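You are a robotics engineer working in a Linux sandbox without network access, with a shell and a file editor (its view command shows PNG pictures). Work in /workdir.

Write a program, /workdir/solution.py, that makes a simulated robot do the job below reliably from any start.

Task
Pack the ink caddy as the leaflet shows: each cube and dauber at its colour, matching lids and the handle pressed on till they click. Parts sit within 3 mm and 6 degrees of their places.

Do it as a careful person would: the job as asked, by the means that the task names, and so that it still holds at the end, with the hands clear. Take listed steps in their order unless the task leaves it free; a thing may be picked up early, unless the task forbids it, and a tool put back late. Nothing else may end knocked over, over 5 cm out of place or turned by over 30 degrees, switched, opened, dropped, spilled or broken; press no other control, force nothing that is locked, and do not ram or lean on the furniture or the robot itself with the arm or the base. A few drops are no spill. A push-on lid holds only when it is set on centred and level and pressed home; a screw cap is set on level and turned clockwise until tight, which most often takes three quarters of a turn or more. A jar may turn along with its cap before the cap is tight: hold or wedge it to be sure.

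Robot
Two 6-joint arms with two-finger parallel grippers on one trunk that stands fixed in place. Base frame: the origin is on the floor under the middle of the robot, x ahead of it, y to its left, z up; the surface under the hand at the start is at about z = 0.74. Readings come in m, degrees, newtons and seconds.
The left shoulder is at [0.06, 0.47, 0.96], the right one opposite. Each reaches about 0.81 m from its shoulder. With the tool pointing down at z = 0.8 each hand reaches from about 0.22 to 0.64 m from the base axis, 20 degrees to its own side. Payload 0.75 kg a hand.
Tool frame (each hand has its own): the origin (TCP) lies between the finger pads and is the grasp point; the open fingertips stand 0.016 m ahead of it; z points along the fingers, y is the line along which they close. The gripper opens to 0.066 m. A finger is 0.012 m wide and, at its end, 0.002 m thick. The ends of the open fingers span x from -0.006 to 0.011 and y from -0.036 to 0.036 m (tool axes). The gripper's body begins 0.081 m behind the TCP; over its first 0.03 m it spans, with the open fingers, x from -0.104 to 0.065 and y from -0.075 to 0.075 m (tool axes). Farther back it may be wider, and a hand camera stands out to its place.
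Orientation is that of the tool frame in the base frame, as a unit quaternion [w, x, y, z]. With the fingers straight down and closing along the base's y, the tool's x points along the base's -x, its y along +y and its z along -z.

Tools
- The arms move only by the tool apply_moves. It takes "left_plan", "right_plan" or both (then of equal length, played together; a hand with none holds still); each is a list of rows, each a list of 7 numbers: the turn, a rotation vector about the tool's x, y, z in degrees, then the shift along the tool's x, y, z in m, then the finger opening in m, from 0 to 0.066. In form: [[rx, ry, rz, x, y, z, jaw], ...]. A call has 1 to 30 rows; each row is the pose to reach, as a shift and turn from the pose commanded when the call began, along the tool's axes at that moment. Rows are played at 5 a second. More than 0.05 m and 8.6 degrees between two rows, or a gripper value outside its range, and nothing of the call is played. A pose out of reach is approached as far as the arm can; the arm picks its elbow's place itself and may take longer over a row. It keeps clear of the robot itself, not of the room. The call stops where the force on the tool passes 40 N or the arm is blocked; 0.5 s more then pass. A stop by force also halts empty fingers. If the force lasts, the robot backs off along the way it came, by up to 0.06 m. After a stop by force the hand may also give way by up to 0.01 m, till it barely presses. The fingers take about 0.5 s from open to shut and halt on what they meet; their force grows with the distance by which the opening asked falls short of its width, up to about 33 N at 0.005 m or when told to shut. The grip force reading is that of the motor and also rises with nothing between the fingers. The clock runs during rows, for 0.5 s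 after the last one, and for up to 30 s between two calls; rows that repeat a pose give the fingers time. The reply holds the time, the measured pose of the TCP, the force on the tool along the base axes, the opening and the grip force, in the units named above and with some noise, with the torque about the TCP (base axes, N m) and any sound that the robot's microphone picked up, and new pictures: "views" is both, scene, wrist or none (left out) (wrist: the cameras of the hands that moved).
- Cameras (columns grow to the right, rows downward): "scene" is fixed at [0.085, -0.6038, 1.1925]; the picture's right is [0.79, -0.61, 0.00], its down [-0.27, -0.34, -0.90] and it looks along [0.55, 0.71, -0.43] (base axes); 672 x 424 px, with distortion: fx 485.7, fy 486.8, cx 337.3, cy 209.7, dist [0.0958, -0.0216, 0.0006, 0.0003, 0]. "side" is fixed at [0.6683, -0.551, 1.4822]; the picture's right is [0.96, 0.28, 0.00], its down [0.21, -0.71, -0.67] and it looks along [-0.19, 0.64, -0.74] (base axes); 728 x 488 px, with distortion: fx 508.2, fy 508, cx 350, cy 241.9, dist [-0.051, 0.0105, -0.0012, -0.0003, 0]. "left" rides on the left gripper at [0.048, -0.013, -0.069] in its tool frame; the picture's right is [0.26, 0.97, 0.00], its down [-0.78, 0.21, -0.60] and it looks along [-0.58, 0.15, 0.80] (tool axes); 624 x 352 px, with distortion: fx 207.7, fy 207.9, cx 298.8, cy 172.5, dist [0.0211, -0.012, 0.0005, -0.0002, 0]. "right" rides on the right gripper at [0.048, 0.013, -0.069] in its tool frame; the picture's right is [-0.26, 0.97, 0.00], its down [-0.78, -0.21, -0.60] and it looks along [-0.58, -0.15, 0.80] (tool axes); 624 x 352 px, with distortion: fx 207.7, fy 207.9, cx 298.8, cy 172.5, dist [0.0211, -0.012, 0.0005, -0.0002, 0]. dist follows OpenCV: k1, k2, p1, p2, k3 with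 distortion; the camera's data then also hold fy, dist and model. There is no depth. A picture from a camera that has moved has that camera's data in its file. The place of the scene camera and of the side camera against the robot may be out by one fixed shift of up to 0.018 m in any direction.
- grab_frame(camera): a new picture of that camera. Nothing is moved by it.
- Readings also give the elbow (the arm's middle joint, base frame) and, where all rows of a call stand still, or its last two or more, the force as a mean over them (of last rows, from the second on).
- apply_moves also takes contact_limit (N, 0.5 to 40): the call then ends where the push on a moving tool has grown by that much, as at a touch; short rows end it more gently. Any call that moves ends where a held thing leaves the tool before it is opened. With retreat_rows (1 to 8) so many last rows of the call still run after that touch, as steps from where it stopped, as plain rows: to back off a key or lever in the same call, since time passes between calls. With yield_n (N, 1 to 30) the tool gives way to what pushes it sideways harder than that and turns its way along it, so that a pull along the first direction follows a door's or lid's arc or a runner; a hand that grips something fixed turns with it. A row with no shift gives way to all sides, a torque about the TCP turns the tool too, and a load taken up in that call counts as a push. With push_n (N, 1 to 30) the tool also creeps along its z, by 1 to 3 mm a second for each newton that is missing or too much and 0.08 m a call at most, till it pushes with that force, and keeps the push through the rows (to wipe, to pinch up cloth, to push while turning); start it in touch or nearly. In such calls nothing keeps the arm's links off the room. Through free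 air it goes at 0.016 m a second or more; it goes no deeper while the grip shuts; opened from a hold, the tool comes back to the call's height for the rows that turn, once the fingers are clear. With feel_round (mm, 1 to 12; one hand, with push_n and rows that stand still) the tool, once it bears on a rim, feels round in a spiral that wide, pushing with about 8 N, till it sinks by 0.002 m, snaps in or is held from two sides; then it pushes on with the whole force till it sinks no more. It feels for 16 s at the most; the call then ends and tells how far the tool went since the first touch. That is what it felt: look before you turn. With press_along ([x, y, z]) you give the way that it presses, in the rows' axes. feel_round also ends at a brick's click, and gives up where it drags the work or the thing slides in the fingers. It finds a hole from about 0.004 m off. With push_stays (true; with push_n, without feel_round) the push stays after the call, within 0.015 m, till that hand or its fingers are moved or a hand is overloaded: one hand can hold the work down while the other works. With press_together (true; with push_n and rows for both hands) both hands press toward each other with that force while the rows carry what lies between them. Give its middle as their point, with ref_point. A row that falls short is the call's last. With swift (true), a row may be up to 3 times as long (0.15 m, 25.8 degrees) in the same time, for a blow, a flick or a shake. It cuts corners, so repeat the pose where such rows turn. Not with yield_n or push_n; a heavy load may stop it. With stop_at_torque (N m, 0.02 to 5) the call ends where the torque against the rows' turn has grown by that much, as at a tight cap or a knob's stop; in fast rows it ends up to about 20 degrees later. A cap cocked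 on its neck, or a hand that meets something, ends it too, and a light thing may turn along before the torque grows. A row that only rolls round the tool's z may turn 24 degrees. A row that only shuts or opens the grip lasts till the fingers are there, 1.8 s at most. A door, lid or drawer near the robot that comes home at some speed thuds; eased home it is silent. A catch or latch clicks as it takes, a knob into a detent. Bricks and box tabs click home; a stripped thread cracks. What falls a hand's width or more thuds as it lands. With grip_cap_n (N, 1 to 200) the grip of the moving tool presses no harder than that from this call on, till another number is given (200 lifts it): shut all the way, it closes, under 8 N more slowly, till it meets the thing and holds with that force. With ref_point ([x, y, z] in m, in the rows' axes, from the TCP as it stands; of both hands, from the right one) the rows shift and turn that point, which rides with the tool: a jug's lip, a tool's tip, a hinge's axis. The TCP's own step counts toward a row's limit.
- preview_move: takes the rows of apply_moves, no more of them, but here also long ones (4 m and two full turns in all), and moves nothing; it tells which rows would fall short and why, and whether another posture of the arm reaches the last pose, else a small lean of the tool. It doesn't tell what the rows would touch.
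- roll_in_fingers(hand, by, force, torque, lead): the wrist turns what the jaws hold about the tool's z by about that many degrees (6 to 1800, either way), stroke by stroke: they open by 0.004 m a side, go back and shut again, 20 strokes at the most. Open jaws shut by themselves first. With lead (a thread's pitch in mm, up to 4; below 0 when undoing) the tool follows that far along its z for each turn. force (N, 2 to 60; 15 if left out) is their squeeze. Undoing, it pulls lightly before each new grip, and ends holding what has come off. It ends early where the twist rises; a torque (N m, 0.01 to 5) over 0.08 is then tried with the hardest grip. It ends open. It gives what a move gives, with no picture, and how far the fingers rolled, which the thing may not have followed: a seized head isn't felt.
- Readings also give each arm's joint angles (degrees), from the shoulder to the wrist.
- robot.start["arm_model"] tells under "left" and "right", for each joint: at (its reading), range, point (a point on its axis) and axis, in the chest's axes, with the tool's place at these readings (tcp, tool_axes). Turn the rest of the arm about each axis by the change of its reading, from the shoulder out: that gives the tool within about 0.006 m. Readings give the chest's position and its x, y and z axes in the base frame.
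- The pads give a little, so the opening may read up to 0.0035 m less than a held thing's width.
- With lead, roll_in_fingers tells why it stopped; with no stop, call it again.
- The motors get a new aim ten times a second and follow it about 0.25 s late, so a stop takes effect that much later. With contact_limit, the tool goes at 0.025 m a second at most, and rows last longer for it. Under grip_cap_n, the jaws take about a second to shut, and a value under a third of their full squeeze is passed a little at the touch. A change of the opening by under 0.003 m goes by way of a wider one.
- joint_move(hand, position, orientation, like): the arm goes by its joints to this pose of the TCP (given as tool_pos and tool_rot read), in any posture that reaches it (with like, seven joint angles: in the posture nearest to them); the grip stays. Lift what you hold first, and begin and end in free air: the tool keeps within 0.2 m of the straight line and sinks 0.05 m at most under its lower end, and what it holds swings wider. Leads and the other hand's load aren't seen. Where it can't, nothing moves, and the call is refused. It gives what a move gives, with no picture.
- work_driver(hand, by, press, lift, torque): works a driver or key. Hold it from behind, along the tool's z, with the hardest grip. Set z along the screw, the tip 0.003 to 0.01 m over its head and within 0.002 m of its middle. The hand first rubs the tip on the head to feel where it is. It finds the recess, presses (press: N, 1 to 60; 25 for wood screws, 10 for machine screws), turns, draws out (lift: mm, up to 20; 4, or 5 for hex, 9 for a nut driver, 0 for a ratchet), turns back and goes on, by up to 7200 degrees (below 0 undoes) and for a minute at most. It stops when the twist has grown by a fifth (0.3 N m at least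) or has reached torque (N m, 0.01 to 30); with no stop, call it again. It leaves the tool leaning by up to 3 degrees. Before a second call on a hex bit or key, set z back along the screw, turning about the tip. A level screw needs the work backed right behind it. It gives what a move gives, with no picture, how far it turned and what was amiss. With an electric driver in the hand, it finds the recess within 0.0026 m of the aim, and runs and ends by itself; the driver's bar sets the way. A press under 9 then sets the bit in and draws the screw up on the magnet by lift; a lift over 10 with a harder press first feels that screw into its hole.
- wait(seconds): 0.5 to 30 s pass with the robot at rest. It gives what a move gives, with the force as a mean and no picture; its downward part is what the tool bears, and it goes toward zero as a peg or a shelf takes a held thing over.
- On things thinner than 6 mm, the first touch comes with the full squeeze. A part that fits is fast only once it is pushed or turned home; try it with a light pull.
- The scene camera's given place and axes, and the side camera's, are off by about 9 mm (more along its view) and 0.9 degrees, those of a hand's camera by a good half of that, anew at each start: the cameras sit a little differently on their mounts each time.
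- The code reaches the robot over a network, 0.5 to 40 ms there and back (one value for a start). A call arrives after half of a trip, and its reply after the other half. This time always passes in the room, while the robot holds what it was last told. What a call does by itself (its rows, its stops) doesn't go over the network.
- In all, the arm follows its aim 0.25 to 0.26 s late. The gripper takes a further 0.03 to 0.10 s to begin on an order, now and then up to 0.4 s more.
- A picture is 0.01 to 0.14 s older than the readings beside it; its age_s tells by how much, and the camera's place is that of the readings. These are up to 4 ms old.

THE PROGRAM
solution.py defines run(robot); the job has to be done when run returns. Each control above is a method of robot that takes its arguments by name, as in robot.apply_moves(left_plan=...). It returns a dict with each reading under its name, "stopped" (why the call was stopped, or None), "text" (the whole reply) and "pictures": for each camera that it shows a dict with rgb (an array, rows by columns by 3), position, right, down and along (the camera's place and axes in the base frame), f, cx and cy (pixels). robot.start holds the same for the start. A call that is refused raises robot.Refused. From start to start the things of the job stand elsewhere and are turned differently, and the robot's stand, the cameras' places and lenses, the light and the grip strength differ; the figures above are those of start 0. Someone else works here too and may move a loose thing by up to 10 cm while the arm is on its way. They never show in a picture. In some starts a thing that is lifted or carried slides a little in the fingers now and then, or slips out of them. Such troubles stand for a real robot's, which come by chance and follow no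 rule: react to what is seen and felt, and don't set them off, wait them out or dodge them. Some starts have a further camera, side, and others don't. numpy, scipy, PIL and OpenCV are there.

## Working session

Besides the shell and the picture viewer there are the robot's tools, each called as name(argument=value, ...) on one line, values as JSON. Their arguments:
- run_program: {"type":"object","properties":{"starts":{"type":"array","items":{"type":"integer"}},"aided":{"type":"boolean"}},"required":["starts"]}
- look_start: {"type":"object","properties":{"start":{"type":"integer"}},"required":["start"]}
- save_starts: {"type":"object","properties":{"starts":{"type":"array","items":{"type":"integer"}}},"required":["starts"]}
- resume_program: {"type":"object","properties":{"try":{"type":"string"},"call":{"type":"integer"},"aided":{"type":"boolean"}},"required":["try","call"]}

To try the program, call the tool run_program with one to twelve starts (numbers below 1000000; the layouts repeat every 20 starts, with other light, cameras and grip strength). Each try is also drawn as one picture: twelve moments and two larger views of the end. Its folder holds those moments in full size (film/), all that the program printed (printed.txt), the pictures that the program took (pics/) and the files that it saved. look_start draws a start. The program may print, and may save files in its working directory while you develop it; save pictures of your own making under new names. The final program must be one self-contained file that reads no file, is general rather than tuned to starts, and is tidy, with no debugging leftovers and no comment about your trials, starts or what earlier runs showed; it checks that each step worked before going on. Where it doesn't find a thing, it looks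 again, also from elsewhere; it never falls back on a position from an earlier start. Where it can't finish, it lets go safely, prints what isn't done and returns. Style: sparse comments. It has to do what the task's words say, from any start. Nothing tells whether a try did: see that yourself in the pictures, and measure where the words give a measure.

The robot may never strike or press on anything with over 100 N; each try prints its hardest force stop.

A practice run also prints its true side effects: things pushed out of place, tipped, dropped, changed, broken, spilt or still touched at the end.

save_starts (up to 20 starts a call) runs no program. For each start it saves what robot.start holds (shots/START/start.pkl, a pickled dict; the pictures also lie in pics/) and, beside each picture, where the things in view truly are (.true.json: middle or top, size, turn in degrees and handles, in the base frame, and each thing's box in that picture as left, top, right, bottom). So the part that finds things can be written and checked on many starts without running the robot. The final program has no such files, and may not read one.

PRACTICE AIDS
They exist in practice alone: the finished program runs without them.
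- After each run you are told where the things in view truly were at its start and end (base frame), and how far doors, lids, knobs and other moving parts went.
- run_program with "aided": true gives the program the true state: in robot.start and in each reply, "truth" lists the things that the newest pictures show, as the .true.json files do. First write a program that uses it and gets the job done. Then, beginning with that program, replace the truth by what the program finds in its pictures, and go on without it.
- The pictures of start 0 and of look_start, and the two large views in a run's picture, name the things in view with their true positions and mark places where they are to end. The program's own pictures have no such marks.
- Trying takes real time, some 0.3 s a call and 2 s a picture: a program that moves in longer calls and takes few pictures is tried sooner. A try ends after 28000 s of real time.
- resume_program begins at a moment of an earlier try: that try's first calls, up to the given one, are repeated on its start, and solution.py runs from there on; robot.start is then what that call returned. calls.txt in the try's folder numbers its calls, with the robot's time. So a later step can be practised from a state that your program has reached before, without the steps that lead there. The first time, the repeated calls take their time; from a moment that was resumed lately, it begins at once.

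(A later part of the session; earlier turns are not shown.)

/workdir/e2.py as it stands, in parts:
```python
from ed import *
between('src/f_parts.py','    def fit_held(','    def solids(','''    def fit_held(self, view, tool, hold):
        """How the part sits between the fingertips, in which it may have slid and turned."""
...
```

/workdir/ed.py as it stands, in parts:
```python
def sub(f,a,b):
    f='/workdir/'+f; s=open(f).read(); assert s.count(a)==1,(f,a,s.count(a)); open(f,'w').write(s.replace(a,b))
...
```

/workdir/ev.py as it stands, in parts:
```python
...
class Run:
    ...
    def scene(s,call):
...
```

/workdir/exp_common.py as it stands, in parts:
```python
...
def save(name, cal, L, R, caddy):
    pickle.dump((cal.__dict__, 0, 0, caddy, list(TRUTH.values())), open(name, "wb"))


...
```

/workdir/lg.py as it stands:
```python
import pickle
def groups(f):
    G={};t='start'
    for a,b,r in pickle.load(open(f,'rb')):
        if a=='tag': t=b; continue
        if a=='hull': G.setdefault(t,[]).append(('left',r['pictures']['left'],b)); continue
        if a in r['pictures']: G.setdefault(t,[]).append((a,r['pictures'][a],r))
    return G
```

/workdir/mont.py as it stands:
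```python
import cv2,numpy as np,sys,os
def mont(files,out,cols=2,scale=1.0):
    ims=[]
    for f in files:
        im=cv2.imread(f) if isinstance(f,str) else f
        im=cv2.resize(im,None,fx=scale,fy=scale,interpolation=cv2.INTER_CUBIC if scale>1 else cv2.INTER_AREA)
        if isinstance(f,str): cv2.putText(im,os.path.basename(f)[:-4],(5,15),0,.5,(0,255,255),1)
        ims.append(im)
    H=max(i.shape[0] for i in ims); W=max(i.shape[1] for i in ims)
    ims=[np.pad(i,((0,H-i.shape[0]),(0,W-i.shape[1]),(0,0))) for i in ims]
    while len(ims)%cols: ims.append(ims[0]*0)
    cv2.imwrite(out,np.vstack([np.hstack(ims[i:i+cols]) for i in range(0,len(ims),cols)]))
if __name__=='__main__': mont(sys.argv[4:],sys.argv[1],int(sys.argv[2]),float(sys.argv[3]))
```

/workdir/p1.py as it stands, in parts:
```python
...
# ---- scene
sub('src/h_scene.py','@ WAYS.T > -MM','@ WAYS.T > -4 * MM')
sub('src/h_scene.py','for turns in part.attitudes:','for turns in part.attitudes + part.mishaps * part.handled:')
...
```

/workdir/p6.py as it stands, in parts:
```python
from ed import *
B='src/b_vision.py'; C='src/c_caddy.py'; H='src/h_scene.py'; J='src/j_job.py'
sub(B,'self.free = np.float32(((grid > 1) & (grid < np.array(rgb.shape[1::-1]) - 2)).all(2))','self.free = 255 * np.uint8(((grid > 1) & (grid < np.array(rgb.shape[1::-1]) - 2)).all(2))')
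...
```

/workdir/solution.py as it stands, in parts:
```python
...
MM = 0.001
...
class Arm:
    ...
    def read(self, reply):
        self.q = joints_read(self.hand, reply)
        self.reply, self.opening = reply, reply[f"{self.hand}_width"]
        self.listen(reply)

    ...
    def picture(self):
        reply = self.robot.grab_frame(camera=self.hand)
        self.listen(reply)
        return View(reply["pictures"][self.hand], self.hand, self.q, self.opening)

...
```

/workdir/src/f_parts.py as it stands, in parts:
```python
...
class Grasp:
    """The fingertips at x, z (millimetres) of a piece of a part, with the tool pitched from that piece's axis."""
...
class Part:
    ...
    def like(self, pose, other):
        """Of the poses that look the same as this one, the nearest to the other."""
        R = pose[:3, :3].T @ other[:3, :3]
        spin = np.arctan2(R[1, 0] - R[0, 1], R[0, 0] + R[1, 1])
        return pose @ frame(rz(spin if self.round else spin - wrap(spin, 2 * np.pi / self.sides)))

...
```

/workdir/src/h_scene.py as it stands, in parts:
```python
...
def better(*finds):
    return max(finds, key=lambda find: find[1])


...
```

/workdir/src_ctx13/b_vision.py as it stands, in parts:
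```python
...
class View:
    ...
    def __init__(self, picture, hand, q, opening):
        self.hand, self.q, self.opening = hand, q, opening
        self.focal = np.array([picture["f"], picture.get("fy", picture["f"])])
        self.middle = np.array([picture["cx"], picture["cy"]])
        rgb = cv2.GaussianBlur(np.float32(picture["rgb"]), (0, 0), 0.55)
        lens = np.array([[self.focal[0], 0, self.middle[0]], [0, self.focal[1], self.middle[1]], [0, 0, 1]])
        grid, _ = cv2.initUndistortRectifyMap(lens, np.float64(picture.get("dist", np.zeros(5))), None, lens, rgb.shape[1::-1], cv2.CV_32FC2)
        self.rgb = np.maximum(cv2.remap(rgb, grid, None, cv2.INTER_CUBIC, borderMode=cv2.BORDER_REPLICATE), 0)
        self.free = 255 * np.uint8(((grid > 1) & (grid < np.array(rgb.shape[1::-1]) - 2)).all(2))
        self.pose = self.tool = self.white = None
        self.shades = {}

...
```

```bash
cd /workdir; cat ev.py | head -60; ls runs/036_start100/pics | head -40
```

```text
# offline loader: Run("022_start20").view(call) -> View, .scene(call) -> Scene as it was
from dv import *
from PIL import Image
import os
class Run:
    def __init__(s,folder):
        s.folder=f'/workdir/runs/{folder}'; s.events=load(s.folder+'/events.pkl')
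        s.looks={e['call']:e for e in s.events if e['kind']=='look'}
        grabs=[int(l.split()[0]) for l in open(s.folder+'/calls.txt') if 'grab_frame' in l]
        pics=sorted((f for f in glob.glob(s.folder+'/pics/*.png') if not os.path.basename(f).startswith('000')),key=lambda f:int(os.path.basename(f).split('_')[0]))
        s.pics={c:f[:-4] for c,f in zip(sorted(s.looks)[::-1],pics[::-1])}
    def cal(s,e):
        c=Calibration(); c.__dict__.update(e['state']['cal']); return c
    def view(s,call,cal=None):
        e=s.looks[call]; base=s.pics[call]; assert base.endswith(e['hand'])
        j=json.load(open(base+'.json')); j['rgb']=np.array(Image.open(base+'.png').convert('RGB'))
        v=View(j,e['hand'],e['q'],e['opening']); c=cal or s.cal(e); c.place(v); hide_fingers(v,c.mounts[v.hand]); v.call=call; return v
    def scene(s,call):
        st=next(e for e in s.events if e['call']>=call)['state']; sc=Scene(); sc.caddy,sc.leaflet=st['caddy'],st['leaflet']
        for h in SIDE: sc.mats[h].pose=st['mats'][h]
        for p,d in zip(sc.parts,st['parts']): p.__dict__.update(d)
        for p in sc.parts:
            if p.place is not None and p is not sc.handle:
                for g in p.guises: g.marking=block(17,38,20,39,p.place[0,3]*1e3,41*np.sign(p.place[1,3]))
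            if p.marking is None and p.place is not None: p.marking=CADDY_BOXES[0] if p is sc.handle else block(17,38,20,39,p.place[0,3]*1e3,41*np.sign(p.place[1,3]))
        return sc
    def truth(s,call): return s.looks[call]['truth']
def part_of(sc,name): return next(p for p in sc.parts if str(p)==name)
def tile(ims,cols):
    h=max(i.shape[0] for i in ims); w=max(i.shape[1] for i in ims); rows=-(-len(ims)//cols); out=np.zeros((rows*h,cols*w,3),np.uint8)
    for k,i in enumerate(ims): out[k//cols*h:k//cols*h+i.shape[0],k%cols*w:k%cols*w+i.shape[1]]=i
    return out
def label(im,t): cv2.putText(im,str(t),(3,14),0,.5,(0,255,255),1,cv2.LINE_AA); return im
000_left.json
000_left.png
000_right.json
000_right.png
000_scene.json
000_scene.png
000_side.json
000_side.png
004_left.json
004_left.png
007_right.json
007_right.png
010_left.json
010_left.png
012_left.json
012_left.png
017_right.json
017_right.png
019_right.json
019_right.png
022_right.json
022_right.png
024_right.json
024_right.png
027_right.json
027_right.png
029_right.json
029_right.png
032_right.json
032_right.png
034_right.json
034_right.png
038_left.json
038_left.png
041_left.json
041_left.png
043_left.json
043_left.png
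046_left.json
046_left.png
```

```bash
cd /workdir; sed -n '244p;1002p;1013p;1390p' solution.py; grep -n -B3 "^# ---" solution.py | grep -v "^--" | head -60; cat > lf.py <<'E'
from dv import *
from PIL import Image
ims=[]
for s in range(20):
    im=np.array(Image.open(glob.glob(f'shots/{s}/pics/*scene.png')[0]).convert('RGB'))
    c=im[20:270,330:600]; c=cv2.resize(c,None,fx=1.4,fy=1.4,interpolation=cv2.INTER_CUBIC); cv2.putText(c,str(s),(3,16),0,.6,(0,255,255),2); ims.append(c)
Image.fromarray(np.vstack([np.hstack(ims[k:k+5]) for k in range(0,20,5)])).save('v/a.png')
E
python lf.py
```

```text
        grid, _ = cv2.initUndistortRectifyMap(lens, np.float64(picture.get("dist", np.zeros(5))), None, lens, rgb.shape[1::-1], cv2.CV_32FC2)
    skin = {None: np.array([[x * MM, y * 7.5 * MM, (90.5 if y == 0 else 81) * MM, 0, y, y == 0] for x in range(-84, 85, 14) for y in (-1, 0, 1)]
        self.grasps += [Grasp(way * pitch, (pitch - 20) / 20, 36, 10.4 * MM, leg, True) for way in (1, -1) for pitch in (45, 52, 60, 75, 90, 105)]
        return better(*[(part.like(fit.pose, guess), min(2 * merit, np.sqrt(merit), 1.5 * (1 - fit.hidden) ** 2) * fit.share * (1 if level else 0.9))
19-TABLE = 0.74
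20-
21-
22:# ---------------------------------------------------------------- geometry
151-    return Box(shift(x * MM, y * MM, (bottom + top) / 2 * MM), np.array([half_x, half_y, (top - bottom) / 2]) * MM)
152-
153-
154:# ---------------------------------------------------------------- kinematics
211-    return frame(np.c_[right, np.cross(along, right), along], (0.048, -0.013 * s, -0.069))
212-
213-
214:# ---------------------------------------------------------------- pictures and edge fitting
407-    return fit
408-
409-
410:# ---------------------------------------------------------------- the caddy
504-    return {colour: SLOTS[j] for colour, j in zip(HUES, linear_sum_assignment(-votes)[1])}
505-
506-
507:# ---------------------------------------------------------------- the mats and the leaflet
559-    return match_pattern(against_table(views, "paper", 0), 4 * MM, pattern, 60, np.arange(-30, 31, 1.5))[0]
560-
561-
562:# ---------------------------------------------------------------- the gripper
635-    return fit_pose([view], lambda eye: edges, best.pose, spread(0.6, 5), (2, 2, 2), prior=nominal)
636-
637-
638:# ---------------------------------------------------------------- calibration
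701-        take(least_squares(misses, start, loss="soft_l1", f_scale=2, x_scale=0.01, ftol=1e-3).x)
702-
703-
704:# ---------------------------------------------------------------- the parts
1029-        return [(shift(z=16 * MM), 0 * Z), (shift(z=7 * MM), 0 * Z), (shift(z=4 * MM), -8 * Z), (shift(), -10 * Z)]
1030-
1031-
1032:# ---------------------------------------------------------------- arm control
1211-        return view
1212-
1213-
1214:# ---------------------------------------------------------------- what is where
1468-        square = distance < 3 * MM and angle < 4 and max(askew, default=0) < home + margin
1469-        return bool(square and fit.share * np.average(agreed, weights=weights) > 0.34)
1470-
1471:# ---------------------------------------------------------------- planning
1629-        return min(options)[1:]
1630-
1631-
1632:# ---------------------------------------------------------------- the job
```

View /workdir/v/a.png

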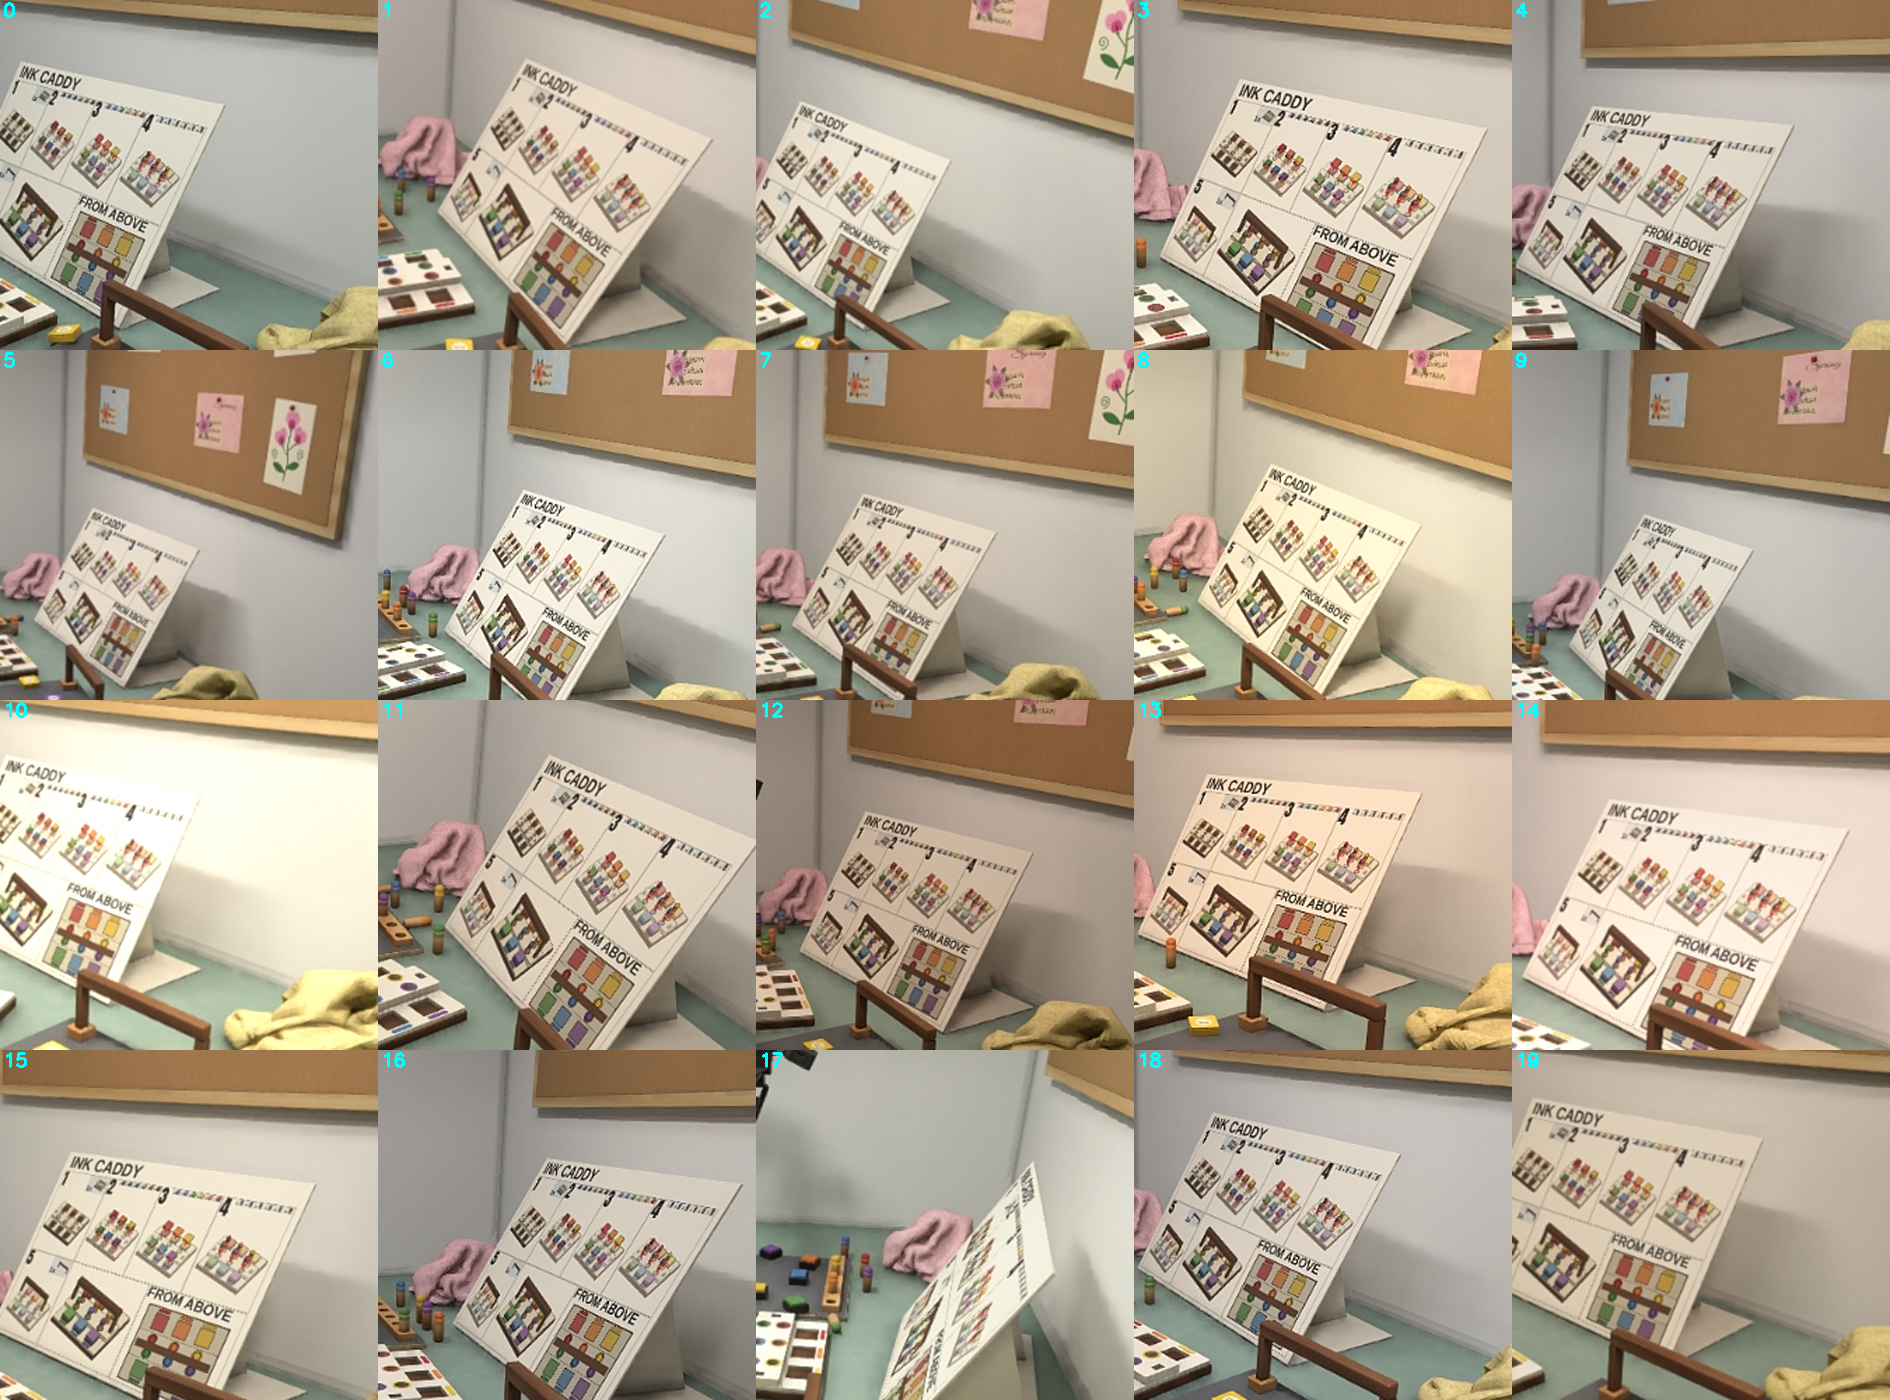

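```bash
cd /workdir; for f in runs/0[23]*/log.txt; do if grep -q Traceback $f; then echo $f $(grep -A40 Traceback $f | grep -E "^[A-Za-z.]*Error" | head -1); fi; done; python - <<'E'
from ed import *
sub('src/b_vision.py','''        grid, _ = cv2.initUndistortRectifyMap(lens, np.float64(picture.get("dist", np.zeros(5))), None, lens, rgb.shape[1::-1], cv2.CV_32FC2)
''','''        distortion, size = np.float64(picture.get("dist", np.zeros(5))), rgb.shape[1::-1]
        grid, _ = cv2.initUndistortRectifyMap(lens, distortion, None, lens, size, cv2.CV_32FC2)
''')
sub('src/b_vision.py','np.array(rgb.shape[1::-1]) - 2','np.array(size) - 2')
sub('src/f_parts.py','''    skin = {None: np.array([[x * MM, y * 7.5 * MM, (90.5 if y == 0 else 81) * MM, 0, y, y == 0] for x in range(-84, 85, 14) for y in (-1, 0, 1)]
                           + [[x * MM, y * 6.8 * MM, z * MM, 0, y, 0] for x in (-87, 87) for y in (-1, 1) for z in (25, 40, 55)])}
''','''    skin = {None: np.array([[x, y * 7.5, 81 if y else 90.5, 0, y, y == 0] for x in range(-84, 85, 14) for y in (-1, 0, 1)]
                           + [[x, y * 6.8, z, 0, y, 0] for x in (-87, 87) for y in (-1, 1) for z in (25, 40, 55)]) * [MM, MM, MM, 1, 1, 1]}
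''')
sub('src/f_parts.py','''        self.grasps += [Grasp(way * pitch, (pitch - 20) / 20, 36, 10.4 * MM, leg, True) for way in (1, -1) for pitch in (45, 52, 60, 75, 90, 105)]
''','''        self.grasps += [Grasp(way * pitch, (pitch - 20) / 20, 36, 10.4 * MM, leg, True)
                        for way in (1, -1) for pitch in (45, 52, 60, 75, 90, 105)]
''')
sub('src/h_scene.py','''        return better(*[(part.like(fit.pose, guess), min(2 * merit, np.sqrt(merit), 1.5 * (1 - fit.hidden) ** 2) * fit.share * (1 if level else 0.9))
                        for fit, merit in zip(fits, merits)])
''','''        scores = [min(2 * merit, np.sqrt(merit), 1.5 * (1 - fit.hidden) ** 2) * fit.share for fit, merit in zip(fits, merits)]
        return part.like(fits[np.argmax(scores)].pose, guess), max(scores) * (1 if level else 0.9)
''')
s=open('src/h_scene.py').read().rstrip('\n')+'\n\n\n'; open('src/h_scene.py','w').write(s)
E
./mk.sh final; awk '{ if (length($0)>140) print FILENAME": "FNR": "length($0) }' solution.py; grep -n -B3 "^# --.*planning" solution.py; head -c 200 src/i_plan.py; tail -c 100 src/j_job.py | od -c | tail -3
```

```text
runs/023_start20/log.txt
runs/023_start23/log.txt
runs/023_start36/log.txt
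runs/024_start20/log.txt RuntimeError: dev cut-off
runs/024_start22/log.txt RuntimeError: dev cut-off
runs/024_start27/log.txt RuntimeError: dev cut-off
runs/024_start35/log.txt
runs/024_start38/log.txt RuntimeError: dev cut-off
runs/025_start20/log.txt RuntimeError: dev cut-off
runs/025_start33/log.txt RuntimeError: dev cut-off
runs/026_start39/log.txt RuntimeError: dev cut-off
runs/027_start39/log.txt
runs/027_start53/log.txt RuntimeError: dev cut-off
runs/029_start53/log.txt RuntimeError: dev cut-off
runs/032_start48/log.txt RuntimeError: dev cut-off
runs/033_start65/log.txt RuntimeError: dev cut-off
runs/034_start28/log.txt RuntimeError: dev cut-off
runs/035_start83/log.txt RuntimeError: dev cut-off
runs/035_start85/log.txt RuntimeError: dev cut-off
1471-        return bool(square and fit.share * np.average(agreed, weights=weights) > 0.34)
1472-
1473-
1474:# ---------------------------------------------------------------- planning
# ---------------------------------------------------------------- planning

REGRASP, BERTH = 6, 0.325
BACK = Box(shift(0.9, 0, TABLE), (0.22, 0.9, 0.11))


def gaps(boxes, points):
    """The distanc0000120   l   a   s   t       i   n   s   p   e   c   t   i   o   n   "
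0000140   ]   )   )  \n
0000144
```

```bash
cd /workdir; for f in runs/023_start20 runs/023_start23 runs/023_start36 runs/024_start35 runs/027_start39; do echo == $f; grep -A60 Traceback $f/log.txt | tail -7 | cut -c1-200; done; OMP_NUM_THREADS=1 timeout 500 python bench.py cube,lid,dauber 4 2>&1 | tail -12; cat dv.py | head -20
```

```text
== runs/023_start20
  File "solution.py", line 1010, in send
    self.read(self.robot.apply_moves(**{f"{self.hand}_plan": rows}, views="none"))
              ~~~~~~~~~~~~~~~~~~~~~~^^^^^^^^^^^^^^^^^^^^^^^^^^^^^^^^^^^^^^^^^^^^^
  File "solution.py", line 1886, in call
    reply = getattr(self.robot, name)(**options)
    return self._answer()
== runs/023_start23
  File "solution.py", line 1010, in send
    self.read(self.robot.apply_moves(**{f"{self.hand}_plan": rows}, views="none"))
              ~~~~~~~~~~~~~~~~~~~~~~^^^^^^^^^^^^^^^^^^^^^^^^^^^^^^^^^^^^^^^^^^^^^
  File "solution.py", line 1886, in call
    reply = getattr(self.robot, name)(**options)
    return self._answer()
== runs/023_start36
              ~~~~~~~~~~~~~~~~~~~~~~^^^^^^^^^^^^^^^^^^^^^^^^^^^^^^^^^^^^^^^^^^^^^
  File "solution.py", line 1886, in call
    reply = getattr(self.robot, name)(**options)
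    return self._answer()
           ~~~~~~~~~~~~^^
== runs/024_start35
    ~~~~~~~~^^^^^^^^^^^^^^^^^^^^^^^^^^^^^^^^^^^^^^^^^^^^^^^^^^^^^^^^
  File "solution.py", line 1037, in play
    self.send(rows[k:k + 30])
    ~~~~~~~~~^^^^^^^^^^^^^^^^
  File "solution.py", line 1016, in send
    self.read(self.robot.apply_moves(**{f"{self.hand}_plan": rows}, views="none"))
              ~~~~~~~~~~~~~~~~~~~~~~^^^^^^^^^^^^^^^^^^^^^^^^^^^^^^^^^^^^^^^^^^^^^
== runs/027_start39
    self.send(rows[k:k + 30])
    ~~~~~~~~~^^^^^^^^^^^^^^^^
  File "solution.py", line 1086, in send
    self.read(self.robot.apply_moves(**{f"{self.hand}_plan": rows}, views="none"))
              ~~~~~~~~~~~~~~~~~~~~~~^^^^^^^^^^^^^^^^^^^^^^^^^^^^^^^^^^^^^^^^^^^^^
  File "solution.py", line 2044, in call
    raise RuntimeError("dev cut-off")
('cube', False, False) 22 good 22 weak 0 WRONG 0 none 0 score [0.71 0.79] [ 0.44 -0.08 -1.03] tilt err 0.2+-0.9 0.18s
('cube', False, True) 45 good 45 weak 0 WRONG 0 none 0 score [0.7  0.84] [-0.55  0.37 -0.51] tilt err 0.1+-0.0 0.19s
('cube', True, False) 9 good 9 weak 0 WRONG 0 none 0 score [0.6  0.72] [ 0.05  0.57 -1.2 ] tilt err -0.5+-1.5 0.17s
('cube', True, True) 8 good 7 weak 0 WRONG 1 none 0 score [0.57 0.63] [-0.69  1.07 -0.59] tilt err -1.0+-3.8 0.18s
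('dauber', False, False) 38 good 38 weak 0 WRONG 0 none 0 score [0.48 0.61] [ 0.23 -0.15 -0.51] tilt err 0.0+-0.0 0.15s
('dauber', False, True) 10 good 10 weak 0 WRONG 0 none 0 score [0.53 0.56] [-0.7   0.79 -1.04] tilt err 0.1+-0.0 0.09s
('dauber', True, False) 14 good 14 weak 0 WRONG 0 none 0 score [0.44 0.7 ] [ 0.94 -0.12 -0.57] tilt err 0.3+-1.2 0.15s
('dauber', True, True) 1 good 1 weak 0 WRONG 0 none 0 score [0.65 0.65] [ 0.46 -0.47 -1.15] tilt err 0.0+-0.0 0.13s
('lid', False, False) 7 good 7 weak 0 WRONG 0 none 0 score [0.74 0.78] [ 0.94  0.42 -0.56] tilt err 0.0+-0.0 0.18s
('lid', False, True) 4 good 4 weak 0 WRONG 0 none 0 score [0.95 0.96] [-0.62  1.85 -0.96] tilt err 0.0+-0.0 0.17s
('lid', True, False) 6 good 6 weak 0 WRONG 0 none 0 score [0.74 0.77] [-0.25  0.31 -0.96] tilt err 0.2+-1.3 0.18s
('lid', True, True) 2 good 2 weak 0 WRONG 0 none 0 score [0.75 0.78] [-2.2   2.26 -2.09] tilt err 2.6+-1.8 0.17s
import glob,pickle,time,sys,json
exec(''.join(open(f).read() for f in sorted(glob.glob('/workdir/src/*.py'))))
from mont import mont
from lg import groups
np.set_printoptions(precision=2,suppress=True,linewidth=170)
def toolpose(r,h):
    w,x,y,z=r[h+'_tool_rot']; return frame(Rotation.from_quat([x,y,z,w]).as_matrix(),r[h+'_tool_pos'])
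def mkview(h,pic,r):
    T=toolpose(r,h); v=View(pic,h,inverse(h,T),r[h+'_width']); v.tool=T; v.pose=T@nominal_mount(h); v.hand=h; return v
def darkmask(v):
    d=(v.rgb.max(2)<62).astype(np.uint8); d=cv2.morphologyEx(d,cv2.MORPH_OPEN,np.ones((5,5)))
    n,l=cv2.connectedComponents(d); m=np.isin(l,[k for k in np.unique(l[-3:]) if k]); v.free*=1-cv2.dilate(m.astype(np.uint8),np.ones((7,7)))
def draw(v,items,scale=2,crop=None,gamma=1):
    im=cv2.resize((255*(np.clip(v.rgb,0,255)/255)**gamma).astype(np.uint8)[:,:,::-1],None,fx=scale,fy=scale,interpolation=cv2.INTER_CUBIC)
    for model,T in items:
        e=model(apply(inv(T),v.pose[:3,3]))
        if not len(e): continue
        seen,n,found,st=match_edges(v,inv(v.pose)@T,e,2); at=v.project(apply(T,e[:,:3]))
        for p,s,f,k in zip(at,seen,found,st):
            c=(255,0,255) if not s else (0,255,0) if k>0 and norm(f-p)<.8 else (0,0,255)
```

```bash
cd /workdir; cp -r src src_ctx14; cp solution.py final_v1.py; grep -c "development only" solution.py
```

```text
0
```

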